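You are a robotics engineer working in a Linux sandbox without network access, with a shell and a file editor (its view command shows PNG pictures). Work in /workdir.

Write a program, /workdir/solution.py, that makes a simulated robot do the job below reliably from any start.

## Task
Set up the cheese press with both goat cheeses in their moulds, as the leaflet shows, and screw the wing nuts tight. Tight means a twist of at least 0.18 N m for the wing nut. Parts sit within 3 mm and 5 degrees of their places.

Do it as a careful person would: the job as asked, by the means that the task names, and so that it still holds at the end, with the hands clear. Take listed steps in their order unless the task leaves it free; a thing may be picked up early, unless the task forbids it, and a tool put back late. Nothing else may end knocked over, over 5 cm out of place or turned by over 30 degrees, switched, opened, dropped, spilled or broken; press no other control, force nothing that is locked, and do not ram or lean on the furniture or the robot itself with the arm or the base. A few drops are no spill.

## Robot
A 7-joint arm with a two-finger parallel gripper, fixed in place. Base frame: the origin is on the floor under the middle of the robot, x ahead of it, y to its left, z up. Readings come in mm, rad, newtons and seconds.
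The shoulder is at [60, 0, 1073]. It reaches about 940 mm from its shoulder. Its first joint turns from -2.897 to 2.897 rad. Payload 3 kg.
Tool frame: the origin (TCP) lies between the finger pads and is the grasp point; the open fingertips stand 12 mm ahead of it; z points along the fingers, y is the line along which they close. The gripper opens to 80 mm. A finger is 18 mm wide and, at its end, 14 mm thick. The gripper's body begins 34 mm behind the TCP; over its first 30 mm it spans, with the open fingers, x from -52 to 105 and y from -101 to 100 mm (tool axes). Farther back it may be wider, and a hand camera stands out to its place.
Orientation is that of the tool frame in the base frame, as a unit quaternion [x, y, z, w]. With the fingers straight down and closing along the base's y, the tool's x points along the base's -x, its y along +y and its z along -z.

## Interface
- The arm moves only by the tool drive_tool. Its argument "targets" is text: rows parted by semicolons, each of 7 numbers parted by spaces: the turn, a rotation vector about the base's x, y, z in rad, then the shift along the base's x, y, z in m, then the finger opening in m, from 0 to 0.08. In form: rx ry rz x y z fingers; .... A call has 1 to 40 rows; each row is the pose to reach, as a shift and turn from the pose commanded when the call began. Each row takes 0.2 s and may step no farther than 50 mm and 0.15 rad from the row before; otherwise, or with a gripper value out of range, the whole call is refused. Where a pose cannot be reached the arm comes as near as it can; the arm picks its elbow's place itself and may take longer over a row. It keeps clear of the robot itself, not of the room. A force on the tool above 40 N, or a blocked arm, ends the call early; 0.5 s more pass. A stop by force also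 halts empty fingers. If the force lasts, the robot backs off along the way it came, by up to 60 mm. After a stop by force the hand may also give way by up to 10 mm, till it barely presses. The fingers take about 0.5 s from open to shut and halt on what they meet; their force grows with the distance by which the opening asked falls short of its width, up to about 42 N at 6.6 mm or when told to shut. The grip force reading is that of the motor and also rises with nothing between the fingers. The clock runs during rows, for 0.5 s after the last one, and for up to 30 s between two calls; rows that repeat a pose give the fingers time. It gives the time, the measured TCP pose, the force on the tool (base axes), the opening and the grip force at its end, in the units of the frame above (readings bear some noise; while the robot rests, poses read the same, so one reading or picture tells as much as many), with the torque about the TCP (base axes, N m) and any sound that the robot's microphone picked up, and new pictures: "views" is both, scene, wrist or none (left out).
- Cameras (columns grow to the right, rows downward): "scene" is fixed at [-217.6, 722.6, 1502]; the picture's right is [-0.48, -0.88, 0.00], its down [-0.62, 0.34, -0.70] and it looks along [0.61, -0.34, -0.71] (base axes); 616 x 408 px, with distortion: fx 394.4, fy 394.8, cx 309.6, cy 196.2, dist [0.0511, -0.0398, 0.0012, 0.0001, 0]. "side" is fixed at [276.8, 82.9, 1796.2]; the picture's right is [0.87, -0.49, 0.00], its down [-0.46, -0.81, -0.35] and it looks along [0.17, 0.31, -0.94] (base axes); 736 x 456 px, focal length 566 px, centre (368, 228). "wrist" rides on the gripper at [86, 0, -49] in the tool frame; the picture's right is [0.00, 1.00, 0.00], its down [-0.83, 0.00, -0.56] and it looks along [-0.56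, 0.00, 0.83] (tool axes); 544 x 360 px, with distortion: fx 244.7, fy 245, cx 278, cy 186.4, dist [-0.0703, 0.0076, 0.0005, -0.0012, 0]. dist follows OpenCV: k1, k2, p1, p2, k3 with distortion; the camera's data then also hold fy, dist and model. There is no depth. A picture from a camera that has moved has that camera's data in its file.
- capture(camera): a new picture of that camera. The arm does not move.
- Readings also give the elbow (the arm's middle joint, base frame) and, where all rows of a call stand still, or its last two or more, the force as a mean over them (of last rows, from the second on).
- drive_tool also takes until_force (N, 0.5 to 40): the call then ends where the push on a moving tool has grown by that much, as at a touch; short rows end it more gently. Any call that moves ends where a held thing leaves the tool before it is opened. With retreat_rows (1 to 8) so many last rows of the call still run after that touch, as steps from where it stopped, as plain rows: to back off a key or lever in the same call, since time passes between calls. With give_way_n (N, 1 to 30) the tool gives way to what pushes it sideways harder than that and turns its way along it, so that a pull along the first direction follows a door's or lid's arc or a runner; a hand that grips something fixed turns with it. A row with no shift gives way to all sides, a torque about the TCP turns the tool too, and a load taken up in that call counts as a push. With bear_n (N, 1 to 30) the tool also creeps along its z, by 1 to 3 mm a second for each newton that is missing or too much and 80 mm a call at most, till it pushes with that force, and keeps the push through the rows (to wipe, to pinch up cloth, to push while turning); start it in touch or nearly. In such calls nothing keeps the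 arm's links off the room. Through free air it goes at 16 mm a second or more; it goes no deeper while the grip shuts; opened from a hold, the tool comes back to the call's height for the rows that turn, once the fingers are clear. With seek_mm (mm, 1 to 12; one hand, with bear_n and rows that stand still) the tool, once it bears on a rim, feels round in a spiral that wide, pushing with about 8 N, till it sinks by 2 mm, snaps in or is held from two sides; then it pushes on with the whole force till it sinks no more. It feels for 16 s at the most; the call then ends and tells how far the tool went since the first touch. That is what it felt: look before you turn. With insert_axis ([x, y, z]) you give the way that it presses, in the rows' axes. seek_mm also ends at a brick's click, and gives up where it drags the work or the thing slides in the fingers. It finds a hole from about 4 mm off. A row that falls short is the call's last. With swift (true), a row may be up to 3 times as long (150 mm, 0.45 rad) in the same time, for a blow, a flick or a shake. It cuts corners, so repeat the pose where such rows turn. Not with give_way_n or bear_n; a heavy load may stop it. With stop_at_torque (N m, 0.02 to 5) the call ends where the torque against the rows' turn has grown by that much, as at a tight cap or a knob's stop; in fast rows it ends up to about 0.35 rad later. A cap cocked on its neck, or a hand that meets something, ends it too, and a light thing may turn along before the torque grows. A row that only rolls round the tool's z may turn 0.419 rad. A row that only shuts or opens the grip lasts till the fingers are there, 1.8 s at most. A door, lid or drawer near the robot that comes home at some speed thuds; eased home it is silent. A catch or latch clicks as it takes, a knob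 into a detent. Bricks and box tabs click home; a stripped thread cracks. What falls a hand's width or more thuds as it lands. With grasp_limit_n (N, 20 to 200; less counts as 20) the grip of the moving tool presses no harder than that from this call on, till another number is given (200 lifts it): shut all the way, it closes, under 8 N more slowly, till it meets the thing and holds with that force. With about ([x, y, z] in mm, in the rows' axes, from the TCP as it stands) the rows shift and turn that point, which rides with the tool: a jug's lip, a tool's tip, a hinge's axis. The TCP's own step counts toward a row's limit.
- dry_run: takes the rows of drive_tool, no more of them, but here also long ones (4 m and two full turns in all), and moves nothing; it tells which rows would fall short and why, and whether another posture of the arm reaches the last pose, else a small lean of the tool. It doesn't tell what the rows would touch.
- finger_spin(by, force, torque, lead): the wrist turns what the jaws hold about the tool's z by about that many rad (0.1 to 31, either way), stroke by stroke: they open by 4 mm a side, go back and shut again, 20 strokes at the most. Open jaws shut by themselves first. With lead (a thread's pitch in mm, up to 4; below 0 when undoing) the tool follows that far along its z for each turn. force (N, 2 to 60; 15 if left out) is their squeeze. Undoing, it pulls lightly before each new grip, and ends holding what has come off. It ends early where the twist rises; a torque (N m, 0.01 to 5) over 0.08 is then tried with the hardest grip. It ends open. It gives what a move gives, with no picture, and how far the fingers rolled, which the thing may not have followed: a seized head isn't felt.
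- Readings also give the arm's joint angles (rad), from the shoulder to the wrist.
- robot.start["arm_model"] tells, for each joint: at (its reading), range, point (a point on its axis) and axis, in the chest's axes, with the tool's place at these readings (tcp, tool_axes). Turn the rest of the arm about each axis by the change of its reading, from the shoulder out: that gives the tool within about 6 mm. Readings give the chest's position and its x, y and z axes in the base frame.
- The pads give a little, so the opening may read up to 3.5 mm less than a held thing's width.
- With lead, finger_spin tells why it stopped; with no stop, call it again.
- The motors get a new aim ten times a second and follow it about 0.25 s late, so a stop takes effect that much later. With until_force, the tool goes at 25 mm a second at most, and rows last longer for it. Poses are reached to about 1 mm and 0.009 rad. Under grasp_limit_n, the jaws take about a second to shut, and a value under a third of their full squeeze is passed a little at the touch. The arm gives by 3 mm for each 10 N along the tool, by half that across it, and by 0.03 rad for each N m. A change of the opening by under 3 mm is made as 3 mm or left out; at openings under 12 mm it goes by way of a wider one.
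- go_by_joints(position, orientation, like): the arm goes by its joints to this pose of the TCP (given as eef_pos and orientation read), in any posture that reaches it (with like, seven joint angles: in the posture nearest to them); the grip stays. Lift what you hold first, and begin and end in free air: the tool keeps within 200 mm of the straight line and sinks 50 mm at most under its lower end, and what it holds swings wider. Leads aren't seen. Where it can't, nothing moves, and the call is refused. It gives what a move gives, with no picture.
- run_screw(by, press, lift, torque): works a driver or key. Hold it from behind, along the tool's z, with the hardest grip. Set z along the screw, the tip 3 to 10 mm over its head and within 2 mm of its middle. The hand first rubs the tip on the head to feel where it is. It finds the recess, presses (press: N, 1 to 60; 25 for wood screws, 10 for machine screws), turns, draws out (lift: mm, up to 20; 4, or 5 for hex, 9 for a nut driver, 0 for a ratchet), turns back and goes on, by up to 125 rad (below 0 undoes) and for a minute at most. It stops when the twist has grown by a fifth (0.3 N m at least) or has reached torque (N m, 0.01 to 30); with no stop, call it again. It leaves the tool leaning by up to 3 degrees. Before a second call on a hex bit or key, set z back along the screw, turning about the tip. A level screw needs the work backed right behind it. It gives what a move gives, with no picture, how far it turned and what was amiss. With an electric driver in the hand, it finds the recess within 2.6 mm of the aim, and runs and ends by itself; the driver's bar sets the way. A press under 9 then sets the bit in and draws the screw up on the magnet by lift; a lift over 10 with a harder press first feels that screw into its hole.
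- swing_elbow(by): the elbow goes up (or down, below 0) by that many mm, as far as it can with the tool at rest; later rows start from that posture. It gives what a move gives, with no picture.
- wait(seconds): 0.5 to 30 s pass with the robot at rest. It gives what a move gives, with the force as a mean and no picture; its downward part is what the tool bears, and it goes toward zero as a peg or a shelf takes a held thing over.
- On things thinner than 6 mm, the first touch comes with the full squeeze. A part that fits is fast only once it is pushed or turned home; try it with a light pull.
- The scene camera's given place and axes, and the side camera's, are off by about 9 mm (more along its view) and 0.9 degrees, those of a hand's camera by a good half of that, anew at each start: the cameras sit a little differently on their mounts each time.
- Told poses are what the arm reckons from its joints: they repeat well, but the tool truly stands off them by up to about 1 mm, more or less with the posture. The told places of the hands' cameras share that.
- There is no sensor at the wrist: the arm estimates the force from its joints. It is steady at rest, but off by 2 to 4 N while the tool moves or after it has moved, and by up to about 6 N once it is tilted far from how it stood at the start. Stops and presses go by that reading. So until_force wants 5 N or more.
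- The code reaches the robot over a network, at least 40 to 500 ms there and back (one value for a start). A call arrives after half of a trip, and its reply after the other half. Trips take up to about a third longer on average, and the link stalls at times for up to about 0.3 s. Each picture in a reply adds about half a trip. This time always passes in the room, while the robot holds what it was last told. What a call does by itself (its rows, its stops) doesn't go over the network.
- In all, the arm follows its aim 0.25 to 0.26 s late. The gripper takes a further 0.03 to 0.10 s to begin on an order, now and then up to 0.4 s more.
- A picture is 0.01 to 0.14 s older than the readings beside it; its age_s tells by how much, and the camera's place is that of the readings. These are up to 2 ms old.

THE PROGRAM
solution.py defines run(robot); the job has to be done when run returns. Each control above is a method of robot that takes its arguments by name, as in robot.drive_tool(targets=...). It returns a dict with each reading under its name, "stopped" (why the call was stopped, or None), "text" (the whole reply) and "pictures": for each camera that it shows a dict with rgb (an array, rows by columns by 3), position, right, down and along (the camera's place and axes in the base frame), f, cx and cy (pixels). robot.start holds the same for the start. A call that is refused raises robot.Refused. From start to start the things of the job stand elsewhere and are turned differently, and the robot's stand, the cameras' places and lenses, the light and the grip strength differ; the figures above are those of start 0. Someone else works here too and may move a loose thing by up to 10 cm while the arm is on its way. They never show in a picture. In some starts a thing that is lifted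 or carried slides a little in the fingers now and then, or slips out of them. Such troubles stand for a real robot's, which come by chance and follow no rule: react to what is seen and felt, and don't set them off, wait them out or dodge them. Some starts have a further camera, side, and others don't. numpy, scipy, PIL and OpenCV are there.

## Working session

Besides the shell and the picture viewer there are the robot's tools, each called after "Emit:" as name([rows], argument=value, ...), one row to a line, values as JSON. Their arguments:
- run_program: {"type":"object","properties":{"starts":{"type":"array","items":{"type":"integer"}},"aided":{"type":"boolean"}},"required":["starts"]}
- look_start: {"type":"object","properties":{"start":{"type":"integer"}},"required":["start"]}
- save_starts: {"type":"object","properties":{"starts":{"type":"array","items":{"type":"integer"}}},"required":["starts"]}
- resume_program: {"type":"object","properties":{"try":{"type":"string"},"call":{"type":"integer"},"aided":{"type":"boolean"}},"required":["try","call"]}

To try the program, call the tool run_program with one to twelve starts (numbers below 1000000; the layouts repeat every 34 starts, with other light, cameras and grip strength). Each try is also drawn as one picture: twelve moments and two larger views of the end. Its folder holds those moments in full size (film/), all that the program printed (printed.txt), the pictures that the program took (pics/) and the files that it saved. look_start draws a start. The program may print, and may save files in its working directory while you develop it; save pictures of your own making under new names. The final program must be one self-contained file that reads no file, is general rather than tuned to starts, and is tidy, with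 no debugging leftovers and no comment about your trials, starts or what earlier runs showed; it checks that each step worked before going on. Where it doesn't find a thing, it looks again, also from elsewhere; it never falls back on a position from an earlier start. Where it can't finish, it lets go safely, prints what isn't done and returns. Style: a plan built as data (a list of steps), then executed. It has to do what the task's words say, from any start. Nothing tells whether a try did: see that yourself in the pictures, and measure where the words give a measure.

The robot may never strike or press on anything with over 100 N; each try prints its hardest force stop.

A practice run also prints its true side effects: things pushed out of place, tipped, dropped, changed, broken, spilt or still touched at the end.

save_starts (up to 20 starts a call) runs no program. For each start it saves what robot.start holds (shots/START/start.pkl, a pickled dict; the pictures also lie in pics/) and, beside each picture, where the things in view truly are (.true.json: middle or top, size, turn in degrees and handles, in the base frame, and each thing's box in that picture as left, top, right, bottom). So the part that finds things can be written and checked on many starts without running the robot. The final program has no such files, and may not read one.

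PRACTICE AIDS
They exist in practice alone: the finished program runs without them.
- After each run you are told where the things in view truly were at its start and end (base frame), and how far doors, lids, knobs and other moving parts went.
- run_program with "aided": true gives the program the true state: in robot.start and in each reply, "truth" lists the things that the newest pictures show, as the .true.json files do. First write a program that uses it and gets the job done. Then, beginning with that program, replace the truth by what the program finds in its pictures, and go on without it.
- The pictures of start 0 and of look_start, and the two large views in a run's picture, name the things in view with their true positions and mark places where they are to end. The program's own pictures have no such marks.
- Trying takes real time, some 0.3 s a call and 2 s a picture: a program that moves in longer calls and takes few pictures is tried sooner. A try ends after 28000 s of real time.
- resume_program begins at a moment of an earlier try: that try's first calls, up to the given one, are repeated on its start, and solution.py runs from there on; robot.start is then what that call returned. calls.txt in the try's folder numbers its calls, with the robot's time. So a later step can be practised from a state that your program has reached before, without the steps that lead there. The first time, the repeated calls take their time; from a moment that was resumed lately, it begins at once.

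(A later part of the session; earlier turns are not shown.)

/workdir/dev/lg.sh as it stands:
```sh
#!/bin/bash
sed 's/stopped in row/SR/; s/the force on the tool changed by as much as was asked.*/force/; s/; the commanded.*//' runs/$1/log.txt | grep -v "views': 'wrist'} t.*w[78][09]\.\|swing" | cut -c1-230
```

Emit:
run_program(starts=[140,141,142,143,144,145,146,147,148,149,150,151], aided=false)

```text
start 140: the program ran to its end; ended at 1168 s after 386 calls; force stops 1, the hardest at 40 N; side effects: none; picture: runs/042_start140/film.png
truly, at the start (base frame, mm): cheese press base middle [602.0, -189.0, 802.0], turned -90.0 degrees; whey pan middle [550.0, 201.0, 757.0], turned -66.0 degrees; cheese mould middle [675.0, 222.0, 775.0], turned 86.0 degrees; fresh goat cheese middle [735.0, -513.0, 765.0], turned -98.0 degrees; wooden follower middle [654.0, -397.0, 768.0], turned -91.0 degrees; cheese mould middle [582.0, 41.0, 775.0], turned -109.0 degrees; fresh goat cheese middle [569.0, -485.0, 765.0], turned -91.0 degrees; wooden follower middle [661.0, -469.0, 768.0], turned 30.0 degrees; pressure bar middle [743.0, 56.0, 763.0], turned 93.0 degrees; wing nut middle [739.0, -395.0, 757.0], turned -16.0 degrees; wing nut middle [609.0, -551.0, 749.0], turned -81.0 degrees
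truly, at the end (base frame, mm): cheese press base middle [600.0, -187.0, 802.0], turned -89.0 degrees; whey pan middle [600.0, -188.0, 764.0], turned 91.0 degrees; cheese mould middle [600.0, -231.0, 786.0], turned 166.0 degrees; fresh goat cheese middle [600.0, -229.0, 780.0], turned 171.0 degrees; wooden follower middle [600.0, -147.0, 817.0], turned -75.0 degrees; cheese mould middle [599.0, -146.0, 786.0], turned -161.0 degrees; fresh goat cheese middle [599.0, -146.0, 780.0], turned -92.0 degrees; wooden follower middle [600.0, -230.0, 816.0], turned -27.0 degrees; pressure bar middle [600.0, -188.0, 843.0], turned -89.0 degrees; wing nut middle [598.0, -86.0, 863.0], turned 19.0 degrees; wing nut middle [602.0, -289.0, 862.0], turned -25.0 degrees; mould board middle [645.0, 108.0, 748.0], turned -89.0 degrees; cheese press leaflet middle [903.0, -169.0, 873.0], turned -86.0 degrees; curd board middle [641.0, -446.0, 744.0], turned -90.0 degrees
The nut stuck 4 mm above its place.
Trying to set a wing nut on the left rod: the nut left the fingers short of its place.
While setting it aside: the hand was stopped on its way (stopped in row 4: the held thing left the tool; the commanded pose is now the measured one).
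The nut stuck 6 mm above its place.
Looking for the nut again.
Trying to set a wing nut on the right rod: the fingers closed to 65 mm on the nut, not to 44 mm.
Trying to tighten the right nut: the fingers met something on their way down to the nut.
The nut took a twist of 0.42 N m.
The nut took a twist of 0.42 N m.
The press is set up and both nuts are tight.

start 141: the program ran to its end; ended at 923 s after 331 calls; force stops 0; side effects: none; picture: runs/042_start141/film.png
truly, at the start (base frame, mm): cheese press base middle [588.0, -76.0, 802.0], turned -91.0 degrees; whey pan middle [541.0, 239.0, 757.0], turned -104.0 degrees; cheese mould middle [671.0, 292.0, 775.0], turned 151.0 degrees; fresh goat cheese middle [556.0, -290.0, 765.0], turned -90.0 degrees; wooden follower middle [649.0, -241.0, 768.0], turned -101.0 degrees; cheese mould middle [528.0, 98.0, 775.0], turned -79.0 degrees; fresh goat cheese middle [556.0, -380.0, 765.0], turned -90.0 degrees; wooden follower middle [638.0, -448.0, 764.0], turned 81.0 degrees; pressure bar middle [736.0, 205.0, 763.0], turned -90.0 degrees; wing nut middle [684.0, -363.0, 757.0], turned -122.0 degrees; wing nut middle [758.0, -437.0, 749.0], turned 144.0 degrees; mould board middle [641.0, 205.0, 748.0], turned -90.0 degrees
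truly, at the end (base frame, mm): cheese press base middle [587.0, -76.0, 802.0], turned -91.0 degrees; whey pan middle [588.0, -76.0, 764.0], turned -91.0 degrees; cheese mould middle [588.0, -34.0, 786.0], turned 132.0 degrees; fresh goat cheese middle [587.0, -34.0, 780.0], turned 94.0 degrees; wooden follower middle [589.0, -34.0, 817.0], turned 98.0 degrees; cheese mould middle [587.0, -118.0, 786.0], turned -59.0 degrees; fresh goat cheese middle [587.0, -118.0, 780.0], turned -46.0 degrees; wooden follower middle [587.0, -119.0, 817.0], turned 57.0 degrees; pressure bar middle [588.0, -76.0, 844.0], turned -91.0 degrees; wing nut middle [589.0, 26.0, 863.0], turned -11.0 degrees; wing nut middle [586.0, -178.0, 862.0], turned -109.0 degrees; cheese press leaflet middle [899.0, -94.0, 873.0], turned -91.0 degrees; curd board middle [629.0, -337.0, 744.0], turned -91.0 degrees; mould board middle [641.0, 205.0, 748.0], turned -90.0 degrees
Trying to stand the left mould in the pan: the mould did not come up as it was held.
Looking for the mould again.
Trying to set a wing nut on the right rod: the nut did not come up as it was held.
Looking for the nut again.
The nut took a twist of 0.42 N m.
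The nut took a twist of 0.43 N m.
The press is set up and both nuts are tight.

start 142: the program ran to its end; ended at 2846 s after 792 calls; force stops 0; side effects: none; picture: runs/042_start142/film.png
truly, at the start (base frame, mm): cheese press base middle [586.0, 325.0, 802.0], turned -44.0 degrees; whey pan middle [287.0, 506.0, 756.0], turned 174.0 degrees; cheese mould middle [350.0, 667.0, 775.0], turned 58.0 degrees; fresh goat cheese middle [767.0, 194.0, 765.0], turned 38.0 degrees; wooden follower middle [930.0, 166.0, 766.0], turned 56.0 degrees; cheese mould middle [519.0, 502.0, 775.0], turned -31.0 degrees; fresh goat cheese middle [768.0, 89.0, 765.0], turned -45.0 degrees; wooden follower middle [868.0, 120.0, 768.0], turned -17.0 degrees; pressure bar middle [482.0, 630.0, 763.0], turned -45.0 degrees; wing nut middle [801.0, 298.0, 757.0], turned 124.0 degrees; wing nut middle [722.0, 257.0, 750.0], turned -146.0 degrees; curd board middle [789.0, 174.0, 744.0], turned -45.0 degrees
truly, at the end (base frame, mm): cheese press base middle [586.0, 325.0, 802.0], turned -44.0 degrees; whey pan middle [586.0, 326.0, 764.0], turned -44.0 degrees; cheese mould middle [617.0, 297.0, 786.0], turned -21.0 degrees; fresh goat cheese middle [616.0, 295.0, 780.0], turned 1.0 degrees; wooden follower middle [616.0, 297.0, 817.0], turned -14.0 degrees; cheese mould middle [557.0, 354.0, 786.0], turned -155.0 degrees; fresh goat cheese middle [555.0, 354.0, 780.0], turned -62.0 degrees; wooden follower middle [557.0, 354.0, 817.0], turned 162.0 degrees; pressure bar middle [586.0, 324.0, 844.0], turned 136.0 degrees; wing nut middle [513.0, 396.0, 871.0], turned 62.0 degrees; wing nut middle [757.0, 199.0, 760.0], turned 31.0 degrees;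 curd board middle [798.0, 166.0, 744.0], turned -46.0 degrees; cheese press leaflet middle [750.0, 573.0, 873.0], turned -47.0 degrees
Trying to set a wing nut on the left rod: the fingers met something on their way down to the nut.
Trying to set a wing nut on the left rod: the nut has slipped in the fingers.
Looking for the nut again.
Moving the nut to where it can be taken.
Trying to set a wing nut on the right rod: the nut does not stay in its place.
Trying to set a wing nut on the right rod: the nut does not stay in its place.
Trying to set a wing nut on the right rod: the nut does not stay in its place.
Trying to set a wing nut on the right rod: the nut does not stay in its place.
Trying to set a wing nut on the right rod: the nut does not stay in its place.
Trying to set a wing nut on the right rod: the nut does not stay in its place.
Trying to set a wing nut on the right rod: the nut does not stay in its place.
Trying to set a wing nut on the right rod: the nut does not stay in its place.
Not done: set a wing nut on the right rod; run the left nut down to the bar; run the right nut down to the bar; tighten the right nut; tighten the left nut; check the finished press

start 143: the program ran to its end; ended at 826 s after 307 calls; force stops 0; side effects: none; picture: runs/042_start143/film.png
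truly, at the start (base frame, mm): cheese press base middle [597.0, -85.0, 802.0], turned -94.0 degrees; whey pan middle [533.0, 202.0, 757.0], turned 79.0 degrees; cheese mould middle [657.0, 302.0, 775.0], turned 82.0 degrees; fresh goat cheese middle [618.0, -332.0, 765.0], turned -101.0 degrees; wooden follower middle [724.0, -224.0, 765.0], turned -94.0 degrees; cheese mould middle [658.0, 127.0, 775.0], turned 124.0 degrees; fresh goat cheese middle [754.0, -382.0, 763.0], turned -9.0 degrees; wooden follower middle [629.0, -422.0, 768.0], turned -141.0 degrees; pressure bar middle [736.0, 205.0, 763.0], turned -90.0 degrees; wing nut middle [713.0, -290.0, 760.0], turned -90.0 degrees; wing nut middle [753.0, -297.0, 750.0], turned -82.0 degrees; mould board middle [641.0, 205.0, 748.0], turned -90.0 degrees
truly, at the end (base frame, mm): cheese press base middle [597.0, -85.0, 802.0], turned -94.0 degrees; whey pan middle [597.0, -86.0, 764.0], turned 86.0 degrees; cheese mould middle [594.0, -129.0, 786.0], turned 120.0 degrees; fresh goat cheese middle [601.0, -43.0, 780.0], turned -166.0 degrees; wooden follower middle [601.0, -43.0, 817.0], turned -11.0 degrees; cheese mould middle [600.0, -44.0, 786.0], turned 120.0 degrees; fresh goat cheese middle [595.0, -127.0, 780.0], turned -86.0 degrees; wooden follower middle [595.0, -130.0, 817.0], turned 34.0 degrees; pressure bar middle [598.0, -85.0, 844.0], turned -94.0 degrees; wing nut middle [603.0, 17.0, 863.0], turned 66.0 degrees; wing nut middle [590.0, -187.0, 863.0], turned -126.0 degrees; cheese press leaflet middle [890.0, -63.0, 873.0], turned -88.0 degrees; mould board middle [641.0, 205.0, 748.0], turned -90.0 degrees; curd board middle [631.0, -335.0, 744.0], turned -90.0 degrees
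The nut took a twist of 0.49 N m.
The nut took a twist of 0.48 N m.
The press is set up and both nuts are tight.

start 144: the program ran to its end; ended at 1289 s after 408 calls; force stops 0; side effects: none; picture: runs/042_start144/film.png
truly, at the start (base frame, mm): cheese press base middle [536.0, 363.0, 802.0], turned -44.0 degrees; whey pan middle [227.0, 559.0, 756.0], turned -25.0 degrees; cheese mould middle [288.0, 704.0, 774.0], turned 48.0 degrees; fresh goat cheese middle [669.0, 188.0, 765.0], turned -45.0 degrees; wooden follower middle [696.0, 280.0, 768.0], turned 28.0 degrees; cheese mould middle [431.0, 572.0, 775.0], turned -45.0 degrees; fresh goat cheese middle [733.0, 124.0, 765.0], turned -45.0 degrees; wooden follower middle [822.0, 188.0, 768.0], turned -160.0 degrees; pressure bar middle [490.0, 618.0, 763.0], turned -39.0 degrees; wing nut middle [797.0, 345.0, 750.0], turned 161.0 degrees; wing nut middle [850.0, 258.0, 757.0], turned -159.0 degrees; mould board middle [379.0, 598.0, 748.0], turned -45.0 degrees
truly, at the end (base frame, mm): cheese press base middle [537.0, 363.0, 802.0], turned -44.0 degrees; whey pan middle [537.0, 363.0, 764.0], turned -44.0 degrees; cheese mould middle [568.0, 333.0, 786.0], turned 40.0 degrees; fresh goat cheese middle [507.0, 393.0, 780.0], turned -62.0 degrees; wooden follower middle [506.0, 392.0, 817.0], turned 27.0 degrees; cheese mould middle [507.0, 392.0, 786.0], turned -64.0 degrees; fresh goat cheese middle [568.0, 332.0, 780.0], turned 95.0 degrees; wooden follower middle [569.0, 334.0, 817.0], turned -98.0 degrees; pressure bar middle [537.0, 364.0, 844.0], turned 136.0 degrees; wing nut middle [609.0, 292.0, 863.0], turned 68.0 degrees; wing nut middle [464.0,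 434.0, 863.0], turned 155.0 degrees; cheese press leaflet middle [756.0, 569.0, 873.0], turned -45.0 degrees; mould board middle [379.0, 598.0, 748.0], turned -45.0 degrees; curd board middle [755.0, 210.0, 744.0], turned -45.0 degrees
Trying to stand the right mould in the pan: the hand was stopped on its way (stopped in row 5: the held thing left the tool; the commanded pose is now the measured one).
Looking for the mould again.
The follower stuck 5 mm above its place.
The follower stuck 3 mm above its place.
Moving the nut to where it can be taken.
Looking for the nut again.
Trying to set a wing nut on the left rod: the nut can't be put down as it now sits in the fingers.
Looking for the nut again.
Trying to set a wing nut on the left rod: the hand was stopped on its way (stopped in row 21: the held thing left the tool; the commanded pose is now the measured one).
Looking for the nut again.
Trying to set a wing nut on the left rod: the hand was stopped on its way (stopped in row 8: the held thing left the tool; the commanded pose is now the measured one).
Looking for the nut again.
The nut stuck 3 mm above its place.
The nut took a twist of 0.42 N m.
The nut took a twist of 0.50 N m.
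The press is set up and both nuts are tight.

start 145: the program ran to its end; ended at 1064 s after 341 calls; force stops 0; side effects: none; picture: runs/042_start145/film.png
truly, at the start (base frame, mm): cheese press base middle [594.0, -94.0, 802.0], turned -89.0 degrees; whey pan middle [527.0, 288.0, 757.0], turned 79.0 degrees; cheese mould middle [525.0, 104.0, 775.0], turned -133.0 degrees; fresh goat cheese middle [556.0, -290.0, 765.0], turned -90.0 degrees; wooden follower middle [639.0, -290.0, 768.0], turned -90.0 degrees; cheese mould middle [647.0, 334.0, 775.0], turned -157.0 degrees; fresh goat cheese middle [705.0, -303.0, 765.0], turned -78.0 degrees; wooden follower middle [628.0, -393.0, 768.0], turned 83.0 degrees; pressure bar middle [770.0, 262.0, 758.0], turned 105.0 degrees; wing nut middle [729.0, -442.0, 749.0], turned -1.0 degrees; wing nut middle [519.0, -439.0, 749.0], turned -150.0 degrees
truly, at the end (base frame, mm): cheese press base middle [594.0, -94.0, 802.0], turned -90.0 degrees; whey pan middle [595.0, -94.0, 764.0], turned 90.0 degrees; cheese mould middle [595.0, -52.0, 786.0], turned 11.0 degrees; fresh goat cheese middle [596.0, -51.0, 780.0], turned -64.0 degrees; wooden follower middle [595.0, -51.0, 817.0], turned -65.0 degrees; cheese mould middle [596.0, -136.0, 786.0], turned 165.0 degrees; fresh goat cheese middle [596.0, -135.0, 780.0], turned 64.0 degrees; wooden follower middle [596.0, -136.0, 817.0], turned -138.0 degrees; pressure bar middle [594.0, -95.0, 844.0], turned -90.0 degrees; wing nut middle [594.0, -196.0, 862.0], turned 117.0 degrees; wing nut middle [593.0, 8.0, 863.0], turned -51.0 degrees; cheese press leaflet middle [909.0, -90.0, 873.0], turned -93.0 degrees; curd board middle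 [631.0, -335.0, 744.0], turned -90.0 degrees; mould board middle [641.0, 205.0, 748.0], turned -90.0 degrees
Trying to centre the right cheese: the cheese lies where the fingers can't take it.
Trying to centre the right cheese: the cheese lies where the fingers can't take it.
Trying to lay the bar over the rods: the hand was stopped on its way (stopped in row 11: the held thing left the tool; the commanded pose is now the measured one).
Looking for the bar again.
Moving the bar to where it can be taken.
The nut took a twist of 0.49 N m.
The nut took a twist of 0.53 N m.
The press is set up and both nuts are tight.

start 146: the program ran to its end; ended at 842 s after 319 calls; force stops 0; side effects: none; picture: runs/042_start146/film.png
truly, at the start (base frame, mm): cheese press base middle [596.0, -25.0, 802.0], turned -92.0 degrees; whey pan middle [521.0, 257.0, 757.0], turned -65.0 degrees; cheese mould middle [679.0, 333.0, 775.0], turned 1.0 degrees; fresh goat cheese middle [556.0, -240.0, 765.0], turned -90.0 degrees; wooden follower middle [627.0, -224.0, 768.0], turned -112.0 degrees; cheese mould middle [669.0, 225.0, 775.0], turned -48.0 degrees; fresh goat cheese middle [703.0, -232.0, 765.0], turned 92.0 degrees; wooden follower middle [639.0, -330.0, 768.0], turned -90.0 degrees; pressure bar middle [736.0, 255.0, 763.0], turned -90.0 degrees; wing nut middle [710.0, -336.0, 757.0], turned 171.0 degrees; wing nut middle [510.0, -392.0, 749.0], turned 133.0 degrees; curd board middle [631.0, -285.0, 744.0], turned -90.0 degrees
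truly, at the end (base frame, mm): cheese press base middle [596.0, -26.0, 802.0], turned -92.0 degrees; whey pan middle [596.0, -26.0, 764.0], turned -92.0 degrees; cheese mould middle [595.0, -67.0, 786.0], turned 21.0 degrees; wooden follower middle [598.0, 15.0, 817.0], turned -77.0 degrees; cheese mould middle [598.0, 16.0, 786.0], turned -66.0 degrees; fresh goat cheese middle [594.0, -66.0, 780.0], turned -153.0 degrees; wooden follower middle [596.0, -68.0, 817.0], turned 114.0 degrees; pressure bar middle [596.0, -26.0, 844.0], turned 88.0 degrees; wing nut middle [592.0, -128.0, 863.0], turned -105.0 degrees; wing nut middle [599.0, 76.0, 863.0], turned -75.0 degrees; cheese press leaflet middle [883.0, -3.0, 873.0], turned -91.0 degrees; mould board middle [641.0, 255.0, 748.0], turned -90.0 degrees; curd board middle [632.0, -285.0, 744.0], turned -90.0 degrees
Trying to stand the right mould in the pan: the hand was stopped on its way (stopped in row 7: the held thing left the tool; the commanded pose is now the measured one).
Looking for the mould again.
Trying to stand the right mould in the pan: what looked like the mould is not it.
Looking for the mould again.
The nut took a twist of 0.55 N m.
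The nut took a twist of 0.43 N m.
The press is set up and both nuts are tight.

start 147: the program ran to its end; ended at 1086 s after 379 calls; force stops 0; side effects: none; picture: runs/042_start147/film.png
truly, at the start (base frame, mm): cheese press base middle [581.0, 71.0, 802.0], turned -86.0 degrees; whey pan middle [521.0, 341.0, 757.0], turned -161.0 degrees; cheese mould middle [659.0, 410.0, 775.0], turned -90.0 degrees; fresh goat cheese middle [556.0, -140.0, 765.0], turned -90.0 degrees; wooden follower middle [639.0, -140.0, 768.0], turned -90.0 degrees; cheese mould middle [659.0, 300.0, 775.0], turned -90.0 degrees; fresh goat cheese middle [556.0, -230.0, 765.0], turned -90.0 degrees; wooden follower middle [670.0, -288.0, 766.0], turned -146.0 degrees; pressure bar middle [780.0, 424.0, 751.0], turned 92.0 degrees; wing nut middle [742.0, -102.0, 757.0], turned 57.0 degrees; wing nut middle [742.0, -247.0, 757.0], turned -179.0 degrees; mould board middle [641.0, 355.0, 748.0], turned -90.0 degrees
truly, at the end (base frame, mm): cheese press base middle [577.0, 70.0, 802.0], turned -84.0 degrees; whey pan middle [578.0, 69.0, 764.0], turned -83.0 degrees; cheese mould middle [582.0, 28.0, 786.0], turned -50.0 degrees; fresh goat cheese middle [573.0, 110.0, 780.0], turned -65.0 degrees; wooden follower middle [573.0, 111.0, 817.0], turned 5.0 degrees; cheese mould middle [572.0, 111.0, 786.0], turned 104.0 degrees; fresh goat cheese middle [582.0, 28.0, 780.0], turned 68.0 degrees; wooden follower middle [582.0, 27.0, 817.0], turned 55.0 degrees; pressure bar middle [578.0, 70.0, 844.0], turned -84.0 degrees; wing nut middle [566.0, 171.0, 863.0], turned -9.0 degrees; wing nut middle [588.0, -32.0, 863.0], turned -112.0 degrees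; cheese press leaflet middle [896.0, 45.0, 873.0], turned -92.0 degrees; mould board middle [640.0, 351.0, 748.0], turned -90.0 degrees; curd board middle [630.0, -186.0, 744.0], turned -90.0 degrees
Trying to stand the right mould in the pan: the hand was stopped on its way (stopped in row 5: the held thing left the tool; the commanded pose is now the measured one).
Looking for the mould again.
Trying to put a cheese into the right mould: the hand was stopped on its way (stopped in row 4: the held thing left the tool; the commanded pose is now the measured one).
Looking for the cheese again.
Trying to set a wing nut on the right rod: the hand was stopped on its way (stopped in row 11: the held thing left the tool; the commanded pose is now the measured one).
Looking for the nut again.
The nut took a twist of 0.48 N m.
The nut took a twist of 0.43 N m.
The press is set up and both nuts are tight.

start 148: the program ran to its end; ended at 950 s after 318 calls; force stops 0; side effects: none; picture: runs/042_start148/film.png
truly, at the start (base frame, mm): cheese press base middle [378.0, 552.0, 802.0], turned -43.0 degrees; whey pan middle [155.0, 662.0, 757.0], turned -99.0 degrees; cheese mould middle [100.0, 806.0, 775.0], turned -40.0 degrees; fresh goat cheese middle [492.0, 365.0, 765.0], turned -45.0 degrees; wooden follower middle [551.0, 424.0, 768.0], turned -45.0 degrees; cheese mould middle [254.0, 749.0, 775.0], turned -45.0 degrees; fresh goat cheese middle [556.0, 301.0, 765.0], turned -45.0 degrees; wooden follower middle [635.0, 367.0, 768.0], turned 19.0 degrees; pressure bar middle [269.0, 842.0, 763.0], turned -45.0 degrees; wing nut middle [601.0, 210.0, 749.0], turned -170.0 degrees; wing nut middle [731.0, 414.0, 749.0], turned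 145.0 degrees
truly, at the end (base frame, mm): cheese press base middle [378.0, 552.0, 802.0], turned -43.0 degrees; whey pan middle [378.0, 552.0, 764.0], turned -42.0 degrees; cheese mould middle [410.0, 523.0, 786.0], turned 146.0 degrees; fresh goat cheese middle [347.0, 580.0, 780.0], turned -167.0 degrees; wooden follower middle [348.0, 582.0, 817.0], turned 128.0 degrees; cheese mould middle [348.0, 581.0, 786.0], turned 104.0 degrees; fresh goat cheese middle [409.0, 524.0, 780.0], turned -31.0 degrees; wooden follower middle [409.0, 523.0, 817.0], turned 58.0 degrees; pressure bar middle [379.0, 553.0, 844.0], turned -43.0 degrees; wing nut middle [303.0, 621.0, 863.0], turned -11.0 degrees; wing nut middle [453.0, 483.0, 863.0], turned -3.0 degrees; cheese press leaflet middle [596.0, 744.0, 873.0], turned -47.0 degrees; mould board middle [202.0, 775.0, 748.0], turned -45.0 degrees; curd board middle [577.0, 386.0, 744.0], turned -45.0 degrees
The nut took a twist of 0.42 N m.
The nut took a twist of 0.44 N m.
The press is set up and both nuts are tight.

start 149: the program ran to its end; ended at 954 s after 307 calls; force stops 0; side effects: none; picture: runs/042_start149/film.png
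truly, at the start (base frame, mm): cheese press base middle [595.0, -88.0, 802.0], turned -93.0 degrees; whey pan middle [518.0, 231.0, 757.0], turned 157.0 degrees; cheese mould middle [653.0, 288.0, 775.0], turned 6.0 degrees; fresh goat cheese middle [556.0, -290.0, 765.0], turned -90.0 degrees; wooden follower middle [639.0, -290.0, 768.0], turned -90.0 degrees; cheese mould middle [659.0, 150.0, 775.0], turned -90.0 degrees; fresh goat cheese middle [556.0, -380.0, 765.0], turned -90.0 degrees; wooden follower middle [617.0, -395.0, 768.0], turned 3.0 degrees; pressure bar middle [741.0, 181.0, 763.0], turned -91.0 degrees; wing nut middle [704.0, -254.0, 757.0], turned -97.0 degrees; wing nut middle [762.0, -250.0, 752.0], turned -95.0 degrees; curd board middle [631.0, -335.0, 744.0], turned -90.0 degrees
truly, at the end (base frame, mm): cheese press base middle [594.0, -88.0, 802.0], turned -93.0 degrees; whey pan middle [595.0, -88.0, 764.0], turned 87.0 degrees; cheese mould middle [593.0, -131.0, 786.0], turned -63.0 degrees; fresh goat cheese middle [596.0, -46.0, 780.0], turned -92.0 degrees; wooden follower middle [596.0, -46.0, 817.0], turned -62.0 degrees; cheese mould middle [596.0, -46.0, 786.0], turned -116.0 degrees; fresh goat cheese middle [592.0, -129.0, 780.0], turned 110.0 degrees; wooden follower middle [594.0, -131.0, 817.0], turned 165.0 degrees; pressure bar middle [595.0, -88.0, 844.0], turned -93.0 degrees; wing nut middle [599.0, 13.0, 863.0], turned -85.0 degrees; wing nut middle [590.0, -190.0, 863.0], turned -24.0 degrees; curd board middle [631.0, -335.0, 744.0], turned -90.0 degrees; cheese press leaflet middle [893.0, -86.0, 873.0], turned -86.0 degrees; mould board middle [641.0, 205.0, 748.0], turned -90.0 degrees
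Trying to centre the right cheese: the cheese lies where the fingers can't take it.
Trying to centre the right cheese: the fingers can't reach into the mould.
The nut took a twist of 0.42 N m.
The nut took a twist of 0.53 N m.
The press is set up and both nuts are tight.

start 150: the program ran to its end; ended at 849 s after 308 calls; force stops 0; side effects: none; picture: runs/042_start150/film.png
truly, at the start (base frame, mm): cheese press base middle [580.0, -84.0, 802.0], turned -93.0 degrees; whey pan middle [521.0, 163.0, 757.0], turned 65.0 degrees; cheese mould middle [661.0, 273.0, 775.0], turned -92.0 degrees; fresh goat cheese middle [556.0, -290.0, 765.0], turned -90.0 degrees; wooden follower middle [624.0, -291.0, 768.0], turned -159.0 degrees; cheese mould middle [644.0, 195.0, 775.0], turned 145.0 degrees; fresh goat cheese middle [733.0, -283.0, 765.0], turned 175.0 degrees; wooden follower middle [644.0, -371.0, 768.0], turned 90.0 degrees; pressure bar middle [736.0, 215.0, 763.0], turned -92.0 degrees; wing nut middle [565.0, -442.0, 749.0], turned -171.0 degrees; wing nut middle [732.0, -399.0, 757.0], turned -138.0 degrees; mould board middle [641.0, 219.0, 748.0], turned -92.0 degrees
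truly, at the end (base frame, mm): cheese press base middle [580.0, -84.0, 802.0], turned -93.0 degrees; whey pan middle [580.0, -84.0, 764.0], turned 87.0 degrees; cheese mould middle [578.0, -126.0, 786.0], turned -28.0 degrees; fresh goat cheese middle [581.0, -42.0, 780.0], turned -80.0 degrees; wooden follower middle [582.0, -41.0, 817.0], turned -153.0 degrees; cheese mould middle [582.0, -41.0, 786.0], turned 64.0 degrees; fresh goat cheese middle [577.0, -126.0, 780.0], turned -115.0 degrees; wooden follower middle [578.0, -126.0, 817.0], turned 9.0 degrees; pressure bar middle [581.0, -85.0, 844.0], turned -93.0 degrees; wing nut middle [585.0, 18.0, 864.0], turned 68.0 degrees; wing nut middle [574.0, -186.0, 862.0], turned -156.0 degrees; cheese press leaflet middle [903.0, -39.0, 873.0], turned -90.0 degrees; mould board middle [641.0, 219.0, 748.0], turned -92.0 degrees; curd board middle [632.0, -335.0, 744.0], turned -90.0 degrees
Looking for the follower again.
The nut took a twist of 0.43 N m.
The nut took a twist of 0.47 N m.
The press is set up and both nuts are tight.

start 151: the program ran to its end; ended at 852 s after 324 calls; force stops 0; side effects: none; picture: runs/042_start151/film.png
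truly, at the start (base frame, mm): cheese press base middle [513.0, 405.0, 802.0], turned -42.0 degrees; whey pan middle [231.0, 593.0, 757.0], turned 119.0 degrees; cheese mould middle [332.0, 652.0, 775.0], turned 125.0 degrees; fresh goat cheese middle [634.0, 223.0, 765.0], turned -45.0 degrees; wooden follower middle [739.0, 260.0, 768.0], turned 7.0 degrees; cheese mould middle [282.0, 723.0, 775.0], turned -64.0 degrees; fresh goat cheese middle [697.0, 160.0, 765.0], turned -45.0 degrees; wooden follower middle [774.0, 180.0, 768.0], turned 106.0 degrees; pressure bar middle [411.0, 701.0, 763.0], turned -45.0 degrees; wing nut middle [661.0, 318.0, 757.0], turned 49.0 degrees; wing nut middle [818.0, 322.0, 749.0], turned -117.0 degrees
truly, at the end (base frame, mm): cheese press base middle [512.0, 405.0, 802.0], turned -42.0 degrees; whey pan middle [512.0, 405.0, 764.0], turned 139.0 degrees; cheese mould middle [480.0, 433.0, 786.0], turned 79.0 degrees; fresh goat cheese middle [481.0, 433.0, 780.0], turned -27.0 degrees; wooden follower middle [481.0, 433.0, 817.0], turned 51.0 degrees; cheese mould middle [543.0, 377.0, 786.0], turned 104.0 degrees; fresh goat cheese middle [544.0, 376.0, 780.0], turned 149.0 degrees; wooden follower middle [544.0, 377.0, 817.0], turned 166.0 degrees; pressure bar middle [513.0, 406.0, 844.0], turned -42.0 degrees; wing nut middle [436.0, 473.0, 864.0], turned -108.0 degrees; wing nut middle [589.0, 337.0, 862.0], turned -114.0 degrees; curd board middle [718.0, 245.0, 744.0], turned -45.0 degrees; cheese press leaflet middle [696.0, 655.0, 873.0], turned -49.0 degrees; mould board middle [344.0, 634.0, 748.0], turned -45.0 degrees
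Looking for the nut again.
The nut took a twist of 0.62 N m.
The nut took a twist of 0.43 N m.
The press is set up and both nuts are tight.
```

```bash
cd /workdir; sed -n '/STEP set a wing nut on the left/,$p' runs/042_start142/log.txt | grep -v '^ *[0-9]* #\|REFIT\|EXAM' | cut -c1-150 | head -70
```

```text
 818 STEP set a wing nut on the left rod call 148
 828 INSPECT nut True q0.67 [723.0 256.5 749.1] d[-0.2 -0.5 1.6] r[-4.8 -4.5 -0.1] tilt 142 roll -1 
 832 CHOOSE nut rest w23 o43 c4.0 makeshift lean 25
 841 SETBACK the fingers met something on their way down to the nut
 841 STEP free the hand call 152
 845 STEP set a wing nut on the left rod call 154
 855 INSPECT nut True q0.78 [802.8 296.1 756.8] d[1.0 -3.5 1.8] r[14.7 14.9 2.9] tilt 90 roll 17 
 859 CHOOSE nut final w45 o65 c5.3  lean 5
 926 SETBACK the nut has slipped in the fingers
 926 STEP free the hand call 167
 962 STEP set a wing nut on the left rod call 174
 980 REFOUND nut q0.00 [414.2 491.6 756.9] tilt 87 roll 17
 991 INSPECT nut True q0.82 [414.0 492.0 756.8] d[-0.2 0.2 0.5] r[0.2 2.9 1.0] tilt 90 roll 16 
1001 INSPECT nut True q0.81 [414.4 491.9 757.0] d[0.4 0.1 0.2] r[0.8 -0.0 -0.6] tilt 90 roll 17 
1003 CHOOSE nut final w45 o65 c4.6  lean 0
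1040 LETGO gap 1.2 lean 90
1060 INSPECT nut True q0.80 [513.1 396.2 871.2] d[-0.3 0.3 0.1] r[-0.1 0.3 1.6] tilt 0 roll -0 
1060 SEATED nut -1 True q0.80 [-0.4 0.1 0.1] tilt 0.4
1060 STEP set a wing nut on the right rod call 199
1073 INSPECT nut True q0.53 [721.1 259.0 745.6] d[-2.9 1.7 -3.5] r[-3.7 -6.5 -4.7] tilt 140 roll -2 
1077 NOCHOICE nut
1113 INSPECT nut True q0.81 [707.9 253.9 748.2] d[4.9 3.5 -1.8] r[3.0 6.2 -2.6] tilt 119 roll 4 
1115 CHOOSE nut rest w45 o57 c4.8 makeshift lean 15
1161 LETGO gap -3.4 lean 34
1178 INSPECT nut True q0.83 [735.8 135.3 760.2] d[-4.1 -9.8 9.7] r[51.2 57.2 118.3] tilt 180 roll 0 
1193 CHOOSE nut rest w19 o39 c1.7 makeshift lean 5
1229 LETGO gap 1.0 lean 6
1241 INSPECT nut True q0.82 [737.0 135.2 759.2] d[0.3 -0.0 -0.7] r[0.1 -1.1 177.0] tilt 180 roll -0 
1254 CHOOSE nut rest w19 o39 c1.7 makeshift lean 5
1287 LETGO gap 0.2 lean 6
1300 INSPECT nut True q0.82 [737.3 134.0 760.0] d[0.6 -1.2 0.0] r[0.3 -0.6 2.2] tilt 179 roll -0 
1313 CHOOSE nut rest w19 o39 c1.7 makeshift lean 5
1351 LETGO gap -0.1 lean 7
1364 INSPECT nut True q0.84 [737.0 135.7 759.8] d[0.3 0.6 -0.2] r[0.7 -0.9 177.0] tilt 180 roll 0 
1377 CHOOSE nut rest w19 o39 c1.7 makeshift lean 5
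1414 LETGO gap 0.4 lean 9
1418 SETBACK the nut does not stay in its place
1418 STEP free the hand call 269
1421 STEP set a wing nut on the right rod call 271
1428 INSPECT nut True q0.84 [737.3 134.8 760.0] d[0.7 -0.5 0.1] r[0.2 0.6 -177.7] tilt 180 roll 0 
1441 CHOOSE nut rest w19 o39 c1.7 makeshift lean 5
1474 LETGO gap -0.2 lean 6
1486 INSPECT nut True q0.81 [737.9 135.6 759.9] d[1.2 0.4 -0.1] r[0.1 -0.7 -3.7] tilt 179 roll -0 
1499 CHOOSE nut rest w19 o39 c1.7 makeshift lean 5
1536 LETGO gap -0.0 lean 6
1548 INSPECT nut True q0.83 [737.1 134.3 760.2] d[0.3 -1.0 0.2] r[-0.7 0.9 -176.4] tilt 180 roll 0 
1561 CHOOSE nut rest w19 o39 c1.7 makeshift lean 5
1594 LETGO gap 0.2 lean 6
1605 INSPECT nut True q0.82 [737.2 136.2 759.9] d[0.5 1.0 -0.1] r[0.1 -0.4 -3.6] tilt 180 roll -0 
1619 CHOOSE nut rest w19 o39 c1.7 makeshift lean 0
1664 LETGO gap 1.3 lean 5
1676 INSPECT nut True q0.82 [757.4 115.3 759.8] d[-0.7 1.1 -0.1] r[0.3 -0.4 -2.9] tilt 180 roll 0 
1689 CHOOSE nut rest w19 o39 c1.7 makeshift lean 5
1729 LETGO gap -0.0 lean 5
1741 INSPECT nut True q0.85 [737.4 134.2 760.2] d[0.8 -1.0 0.3] r[-0.1 0.5 -177.6] tilt 180 roll -0 
1753 CHOOSE nut rest w19 o39 c1.7 makeshift lean 5
1786 LETGO gap -0.1 lean 6
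1790 SETBACK the nut does not stay in its place
1790 STEP free the hand call 341
1793 STEP set a wing nut on the right rod call 343
1802 INSPECT nut True q0.84 [737.5 135.8 760.1] d[0.8 0.6 0.1] r[0.3 -0.9 170.6] tilt 179 roll -0 
1814 CHOOSE nut rest w19 o39 c1.7 makeshift lean 0
1858 LETGO gap 1.1 lean 4
1871 INSPECT nut True q0.81 [758.7 115.3 759.7] d[0.5 1.2 -0.2] r[-0.0 0.2 178.8] tilt 179 roll -0 
1884 CHOOSE nut rest w19 o39 c1.7 makeshift lean 5
1923 LETGO gap 0.4 lean 6
1936 INSPECT nut True q0.83 [736.5 136.8 759.8] d[-0.3 1.5 -0.1] r[0.6 -0.9 2.2] tilt 179 roll 0 
1948 CHOOSE nut rest w19 o39 c1.7 makeshift lean 5
1989 LETGO gap 0.3 lean 5
2002 INSPECT nut True q0.75 [757.8 113.8 759.9] d[-0.2 -0.6 -0.1] r[0.5 -0.4 177.9] tilt 179 roll 0 
```

```bash
cd /workdir && for s in 143 145 149; do echo == $s; sed -n '/STEP set the pan/,/STEP lay the bar/p' runs/042_start$s/log.txt | grep 'STEP\|SEATED\|INSPECT chee\|SETBACK\|REFIT mould' | cut -c1-130 | sed -n '1,75p' | grep -v 'free the hand'; done
```

```text
== 143
 244 STEP set the pan on the base call 13
 308 SEATED pan 0 True q0.70 [0.7 0.4 -1.2] tilt 0.2
 308 STEP stand the left mould in the pan call 24
 329 REFIT mould q0.82 d[-0.4 0.1 -0.3] r[0.1 0.1 0.9] 
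 355 REFIT mould q0.75 d[1.0 -0.4 0.5] r[-0.0 0.0 -0.2] 
 355 SEATED mould -1 True q0.80 [0.3 1.0 0.5] tilt 0.1
 355 STEP stand the right mould in the pan call 38
 368 REFIT mould q0.83 d[0.2 -0.1 -0.0] r[-0.0 -0.2 0.5] 
 396 REFIT mould q0.78 d[-0.3 0.3 0.5] r[0.4 0.0 0.2] 
 396 SEATED mould 1 True q0.87 [-0.1 -0.3 0.5] tilt 0.4
 396 STEP put a cheese into the left mould call 49
 404 INSPECT cheese True q0.97 [618.0 -332.0 764.3] d[0.2 0.5 -0.3] r[0.4 0.3 -11.8] tilt 0 roll -0 
 434 REFIT mould q0.70 d[-0.4 0.4 -0.2] r[-0.3 -0.4 -0.0] 
 443 SEATED cheese -1 True q0.97 [-0.8 0.5 -0.3] tilt 2.2
 443 STEP put a cheese into the right mould call 64
 455 INSPECT cheese True q0.93 [754.1 -381.6 762.4] d[0.5 0.2 -1.2] r[-5.8 -1.0 -13.8] tilt 21 roll 5 
 481 REFIT mould q0.76 d[-0.1 0.1 -0.1] r[-0.1 -0.2 0.0] 
 500 INSPECT cheese True q0.76 [595.9 -130.6 778.5] d[5.0 -6.1 -1.2] r[-9.3 -7.7 -2.9] tilt 12 roll -10 
 500 SEATED cheese 1 True q0.76 [3.5 2.7 -1.5] tilt 12.5
 500 STEP centre the left cheese call 79
 519 INSPECT cheese True q0.83 [600.8 -43.3 778.6] d[-3.1 0.2 -0.8] r[3.8 11.5 -6.4] tilt 12 roll 12 
 519 SEATED cheese -1 True q0.83 [0.5 0.8 -1.5] tilt 12.3
 520 REFIT mould q0.74 d[0.2 -0.3 -0.2] r[0.5 0.2 0.4] 
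 520 STEP centre the right cheese call 85
 539 INSPECT cheese True q0.89 [594.9 -129.7 778.7] d[-4.1 3.8 -0.3] r[9.9 10.4 6.5] tilt 2 roll 1 
 539 SEATED cheese 1 True q0.89 [2.9 1.7 -1.4] tilt 1.8
 539 REFIT mould q0.82 d[0.7 -2.0 -0.1] r[-0.3 0.2 0.9] 
 576 INSPECT cheese True q0.81 [594.6 -128.1 779.0] d[1.2 -5.1 0.6] r[-12.9 -1.7 -1.0] tilt 12 roll -1 
 576 SEATED cheese 1 True q0.81 [-0.0 0.4 -1.0] tilt 11.6
 576 REFIT mould q0.81 d[0.0 0.1 0.0] r[-0.2 0.1 -0.1] 
 576 STEP put a follower on the left cheese call 99
 608 REFIT mould q0.75 d[0.2 -0.1 -0.3] r[0.2 0.2 -0.1] 
 619 SEATED follower -1 True q0.81 [-1.2 0.4 0.2] tilt 0.4
 619 STEP put a follower on the right cheese call 112
 666 REFIT mould q0.72 d[0.1 -0.5 -0.2] r[0.1 0.1 -0.0] 
 680 SEATED follower 1 True q0.87 [1.0 0.5 -0.1] tilt 0.2
 680 STEP lay the bar over the rods call 130
== 145
 174 STEP set the pan on the base call 11
 271 SEATED pan 0 True q0.65 [-0.1 0.4 -1.1] tilt 1.2
 271 STEP stand the left mould in the pan call 22
 296 REFIT mould q0.81 d[0.1 -0.1 0.0] r[-0.0 -0.1 -0.0] 
 335 REFIT mould q0.69 d[-1.1 1.0 -0.2] r[1.6 1.6 0.1] 
 335 SEATED mould -1 True q0.81 [-0.3 -0.4 -0.3] tilt 2.3
 335 STEP stand the right mould in the pan call 33
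 353 REFIT mould q0.79 d[0.1 -0.1 -0.1] r[-0.1 -0.1 0.5] 
 384 REFIT mould q0.79 d[0.7 0.4 1.0] r[0.5 -0.5 0.2] 
 384 SEATED mould 1 True q0.83 [-0.2 0.5 1.0] tilt 0.8
 384 STEP put a cheese into the left mould call 46
 397 INSPECT cheese True q0.97 [556.5 -290.0 764.8] d[-0.3 -0.0 0.6] r[-0.5 -0.3 -5.9] tilt 0 roll -0 
 421 REFIT mould q0.66 d[-0.3 -0.1 0.0] r[0.4 -0.2 -0.0] 
 431 SEATED cheese -1 True q0.97 [-1.3 1.2 -0.4] tilt 3.7
 431 STEP put a cheese into the right mould call 63
 443 INSPECT cheese True q0.95 [705.5 -303.0 764.7] d[-0.7 0.3 0.7] r[0.4 -0.6 -0.6] tilt 1 roll -0 
 475 REFIT mould q0.77 d[0.1 0.1 -0.1] r[-0.0 -0.1 -0.0] 
 485 SEATED cheese 1 True q0.95 [2.1 1.2 -0.6] tilt 4.8
 485 STEP centre the left cheese call 78
 499 INSPECT cheese True q0.84 [594.9 -51.4 779.5] d[-1.8 -0.6 -0.1] r[-0.1 4.4 1.1] tilt 7 roll -1 
 499 SEATED cheese -1 True q0.84 [-0.8 1.0 -0.6] tilt 7.3
 499 REFIT mould q0.77 d[2.0 -1.7 0.9] r[-1.7 -1.3 0.3] 
 499 STEP centre the right cheese call 80
 514 INSPECT cheese True q0.79 [595.8 -138.5 779.0] d[-3.0 -6.0 0.4] r[-17.0 8.7 5.3] tilt 17 roll -17 
 514 SEATED cheese 1 True q0.79 [2.9 0.7 -0.9] tilt 17.1
 514 REFIT mould q0.79 d[0.4 -1.1 -0.1] r[-0.3 0.8 0.2] 
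 547 INSPECT cheese True q0.69 [594.2 -138.9 784.5] d[-3.1 0.0 5.6] r[7.2 5.7 -16.7] tilt 19 roll -13 
 547 SEATED cheese 1 False q0.69 [3.1 -1.8 4.5] tilt 18.6
 551 SETBACK the cheese lies where the fingers can't take it
 557 STEP centre the right cheese call 92
 570 INSPECT cheese True q0.70 [591.8 -137.5 782.5] d[-5.3 1.8 -0.6] r[2.0 11.1 1.4] tilt 30 roll -18 
 570 SEATED cheese 1 False q0.70 [1.4 -4.0 2.5] tilt 29.5
 572 SETBACK the cheese lies where the fingers can't take it
 578 STEP centre the right cheese call 96
 590 INSPECT cheese True q0.80 [595.2 -135.0 779.3] d[8.8 3.2 -5.2] r[4.0 -19.4 3.7] tilt 10 roll -4 
 590 SEATED cheese 1 True q0.80 [-0.9 -0.6 -0.7] tilt 10.2
 590 REFIT mould q0.80 d[0.2 -0.3 -0.0] r[-0.2 -0.2 -0.2] 
 590 STEP put a follower on the left cheese call 98
 624 REFIT mould q0.59 d[-0.4 0.1 -0.3] r[0.0 0.1 -0.0] 
 636 SEATED follower -1 True q0.84 [-0.7 0.9 0.1] tilt 0.7
 636 STEP put a follower on the right cheese call 109
 678 REFIT mould q0.72 d[0.1 -0.3 0.0] r[0.6 -0.4 0.0] 
 691 SEATED follower 1 True q0.85 [-0.4 -0.0 0.8] tilt 0.3
 691 STEP lay the bar over the rods call 124
== 149
 193 STEP set the pan on the base call 11
 291 SEATED pan 0 True q0.69 [-0.0 0.3 -0.6] tilt 0.3
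 291 STEP stand the left mould in the pan call 24
 311 REFIT mould q0.81 d[-0.2 0.1 -0.2] r[0.0 -0.0 0.0] 
 348 REFIT mould q0.71 d[0.3 0.6 0.7] r[0.1 -0.0 0.8] 
 348 SEATED mould -1 True q0.78 [-0.6 0.2 0.7] tilt 0.2
 348 STEP stand the right mould in the pan call 37
 368 REFIT mould q0.82 d[0.0 0.2 0.0] r[0.1 -0.0 0.4] 
 399 REFIT mould q0.74 d[0.2 -0.2 0.9] r[0.4 0.1 0.2] 
 399 SEATED mould 1 True q0.82 [0.4 0.3 0.9] tilt 0.5
 399 STEP put a cheese into the left mould call 51
 408 INSPECT cheese True q0.95 [556.7 -289.6 765.3] d[0.1 -0.4 0.5] r[-1.4 0.5 -9.8] tilt 1 roll -1 
 437 REFIT mould q0.65 d[0.1 0.0 -0.1] r[0.0 0.4 -0.1] 
 447 SEATED cheese -1 True q0.95 [-0.6 -1.5 -0.4] tilt 3.6
 447 STEP put a cheese into the right mould call 65
 457 INSPECT cheese True q0.95 [556.6 -379.6 764.7] d[-0.2 -0.2 0.2] r[-1.3 -0.1 20.2] tilt 0 roll -0 
 493 REFIT mould q0.71 d[-0.2 -0.0 0.1] r[0.3 -0.0 -0.0] 
 503 SEATED cheese 1 True q0.95 [-1.1 0.7 0.3] tilt 1.1
 503 STEP centre the left cheese call 77
 515 INSPECT cheese True q0.84 [596.0 -44.5 779.0] d[-0.1 1.4 -0.7] r[5.8 1.1 -3.9] tilt 5 roll -5 
 515 SEATED cheese -1 True q0.84 [-0.8 -1.9 -1.1] tilt 5.3
 515 REFIT mould q0.75 d[-0.5 -0.3 0.1] r[0.1 -0.6 1.2] 
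 551 INSPECT cheese True q0.79 [597.4 -45.2 779.4] d[1.8 0.9 0.7] r[0.9 -6.6 6.0] tilt 11 roll -6 
 551 SEATED cheese -1 True q0.79 [-0.6 0.2 -0.6] tilt 10.6
 551 REFIT mould q0.75 d[-0.0 0.0 0.4] r[0.0 -0.0 -1.4] 
 551 STEP centre the right cheese call 87
 563 INSPECT cheese True q0.76 [594.2 -128.1 780.3] d[-1.0 -0.3 0.2] r[-5.2 3.8 11.3] tilt 8 roll -3 
 563 SEATED cheese 1 True q0.76 [-2.3 0.9 0.3] tilt 7.6
 563 REFIT mould q0.76 d[0.4 1.3 0.1] r[-0.9 -0.0 0.3] 
 600 INSPECT cheese True q0.75 [594.5 -126.5 779.2] d[3.7 9.8 -0.5] r[22.9 -8.1 -2.2] tilt 17 roll 10 
 600 SEATED cheese 1 True q0.75 [-2.1 0.4 -0.8] tilt 16.9
 600 REFIT mould q0.85 d[0.0 -0.0 -0.2] r[-0.0 -0.0 -0.1] 
 638 INSPECT cheese True q0.67 [594.9 -132.9 781.8] d[0.4 -16.1 3.7] r[-44.0 3.6 7.4] tilt 27 roll -20 
 638 SEATED cheese 1 False q0.67 [4.4 1.3 1.8] tilt 27.4
 643 SETBACK the cheese lies where the fingers can't take it
 648 STEP centre the right cheese call 107
 658 INSPECT cheese True q0.77 [596.8 -131.9 777.9] d[7.0 9.3 -4.9] r[26.3 -13.6 17.8] tilt 19 roll -15 
 658 SEATED cheese 1 True q0.77 [3.1 3.1 -2.1] tilt 18.8
 658 REFIT mould q0.72 d[0.1 0.2 -0.7] r[2.3 0.2 0.6] 
 658 SETBACK the fingers can't reach into the mould
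 662 STEP centre the right cheese call 111
 672 INSPECT cheese True q0.77 [593.3 -133.3 779.0] d[-9.3 -6.0 0.7] r[-15.1 19.4 -6.3] tilt 14 roll -7 
 672 SEATED cheese 1 True q0.77 [3.4 -0.3 -1.1] tilt 14.1
 672 REFIT mould q0.68 d[0.4 0.2 -0.4] r[0.5 -0.2 -0.2] 
 706 INSPECT cheese True q0.80 [592.4 -129.2 778.8] d[-0.8 3.0 -0.6] r[9.8 0.7 6.4] tilt 4 roll -1 
 706 SEATED cheese 1 True q0.80 [-1.0 -1.7 -1.2] tilt 4.5
 706 REFIT mould q0.77 d[-0.5 0.1 -0.3] r[-0.4 0.0 0.0] 
 706 STEP put a follower on the left cheese call 121
 737 REFIT mould q0.68 d[-0.3 0.4 -0.4] r[0.2 -0.0 0.1] 
 749 SEATED follower -1 True q0.82 [0.2 0.0 0.0] tilt 0.9
 749 STEP put a follower on the right cheese call 132
 785 REFIT mould q0.58 d[0.4 -0.4 0.3] r[-0.2 -0.2 -0.2] 
 798 SEATED follower 1 True q0.88 [-0.5 1.5 0.5] tilt 1.0
 798 STEP lay the bar over the rods call 145
```

```bash
cd /workdir && dev/lg.sh 042_start140 | grep -n -B9 -A4 'limit at 40\|closed to 65\|SETBACK the fingers met' | cut -c1-175 | head -60
```

```text
292-1214 #228 drive 2  t734 [607.2 -393.5 769.5] F[0.0 1.0 0.6] M-0.01 w23.6 g0.0 q3 0.20 q7 -2.61 
293-1216 #229 drive 5 {'views': 'wrist'} t736 [607.4 -393.3 814.2] F[-0.2 0.5 -1.1] M-0.32 w23.6 g0.1 q3 0.21 q7 -2.61 
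294-1227 INSPECT nut True q0.80 [603.7 -397.9 756.5] d[-0.2 -0.8 -1.0] r[0.7 0.6 -0.4] tilt 90 roll 17 
295-1230 CHOOSE nut final w44 o64 c6.0  lean 0
296-1237 #232 drive 15 {'views': 'wrist'} t752 [589.1 -404.2 792.0] F[-0.4 2.0 0.3] M-0.08 w64.4 g0.0 q3 -0.13 q7 -1.14 
297-1237 REFIT nut q0.85 d[0.1 -0.1 1.3] r[0.4 -1.6 0.5] 
298-1239 #233 drive 5 {'until_force': 8} t754 [589.3 -404.2 763.7] F[-0.5 1.7 1.7] M-0.12 w64.4 g0.1 q3 -0.09 q7 -1.18 
299-1243 #234 drive 22 {'until_force': 6} t757 [589.3 -404.3 763.2] F[0.8 0.8 1.0] M-0.21 w64.4 g0.1 q3 -0.09 q7 -1.18 SR 13: force
300-1246 #235 drive 2  t758 [589.4 -404.3 762.7] F[0.1 0.7 0.8] M-0.11 w64.4 g0.0 q3 -0.09 q7 -1.18 
301:1248 #236 drive 2 {'grasp_limit_n': 200} t760 [589.4 -404.4 762.8] F[0.0 1.3 -1.1] M-0.13 w65.0 g0.1 q3 -0.09 q7 -1.18 SR 1: the force on the tool passed its limit at 40 N
302:1248 SETBACK the fingers closed to 65 mm on the nut, not to 44 mm
303-1248 STEP free the hand call 236
304-1249 #237 drive 2  t761 [589.3 -404.3 762.8] F[0.3 1.1 -1.0] M-0.21 w74.0 g0.1 q3 -0.09 q7 -1.18 
305-1251 #238 drive 6  t763 [589.0 -404.4 823.0] F[-0.7 0.8 -1.5] M-0.25 w74.0 g0.1 q3 -0.11 q7 -1.16 
306-1251 STEP set a wing nut on the right rod call 238
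--
431-1748 GAP 1 -1.32
432-1748 STEP tighten the right nut call 347
433-1756 REFIT base q0.75 d[-0.2 -0.4 -0.0] r[-0.0 -0.0 -0.1] 
434-1758 INSPECT nut True q0.66 [601.4 -288.9 861.7] d[-0.2 -0.1 -0.3] r[-0.6 -2.1 -179.8] tilt 1 roll -1 
435-1758 SEATED nut 1 True q0.66 [-0.2 -0.2 -9.6] tilt 0.6
436-1758 GAP 1 -1.58
437-1763 #350 drive 11 {'views': 'wrist'} t1069 [602.0 -288.4 900.8] F[0.0 0.8 -0.6] M-0.06 w56.0 g0.0 q3 0.28 q7 -1.01 
438-1763 REFIT nut q0.78 d[0.4 -0.1 -0.0] r[0.9 -0.3 0.6] 
439-1766 #351 drive 5 {'until_force': 8} t1072 [601.8 -289.3 863.6] F[-0.1 0.7 1.4] M0.05 w56.0 g0.1 q3 0.26 q7 -1.00 SR 5: force
440:1766 SETBACK the fingers met something on their way down to the nut
441-1766 STEP free the hand call 351
442-1769 #352 drive 2  t1073 [601.7 -289.2 863.6] F[-1.0 0.5 0.9] M0.13 w65.0 g0.0 q3 0.26 q7 -1.00 
443-1771 #353 drive 4  t1075 [601.8 -288.6 890.0] F[-0.3 1.3 -1.1] M-0.23 w65.0 g0.0 q3 0.27 q7 -1.01 
444-1771 STEP tighten the right nut call 353
```

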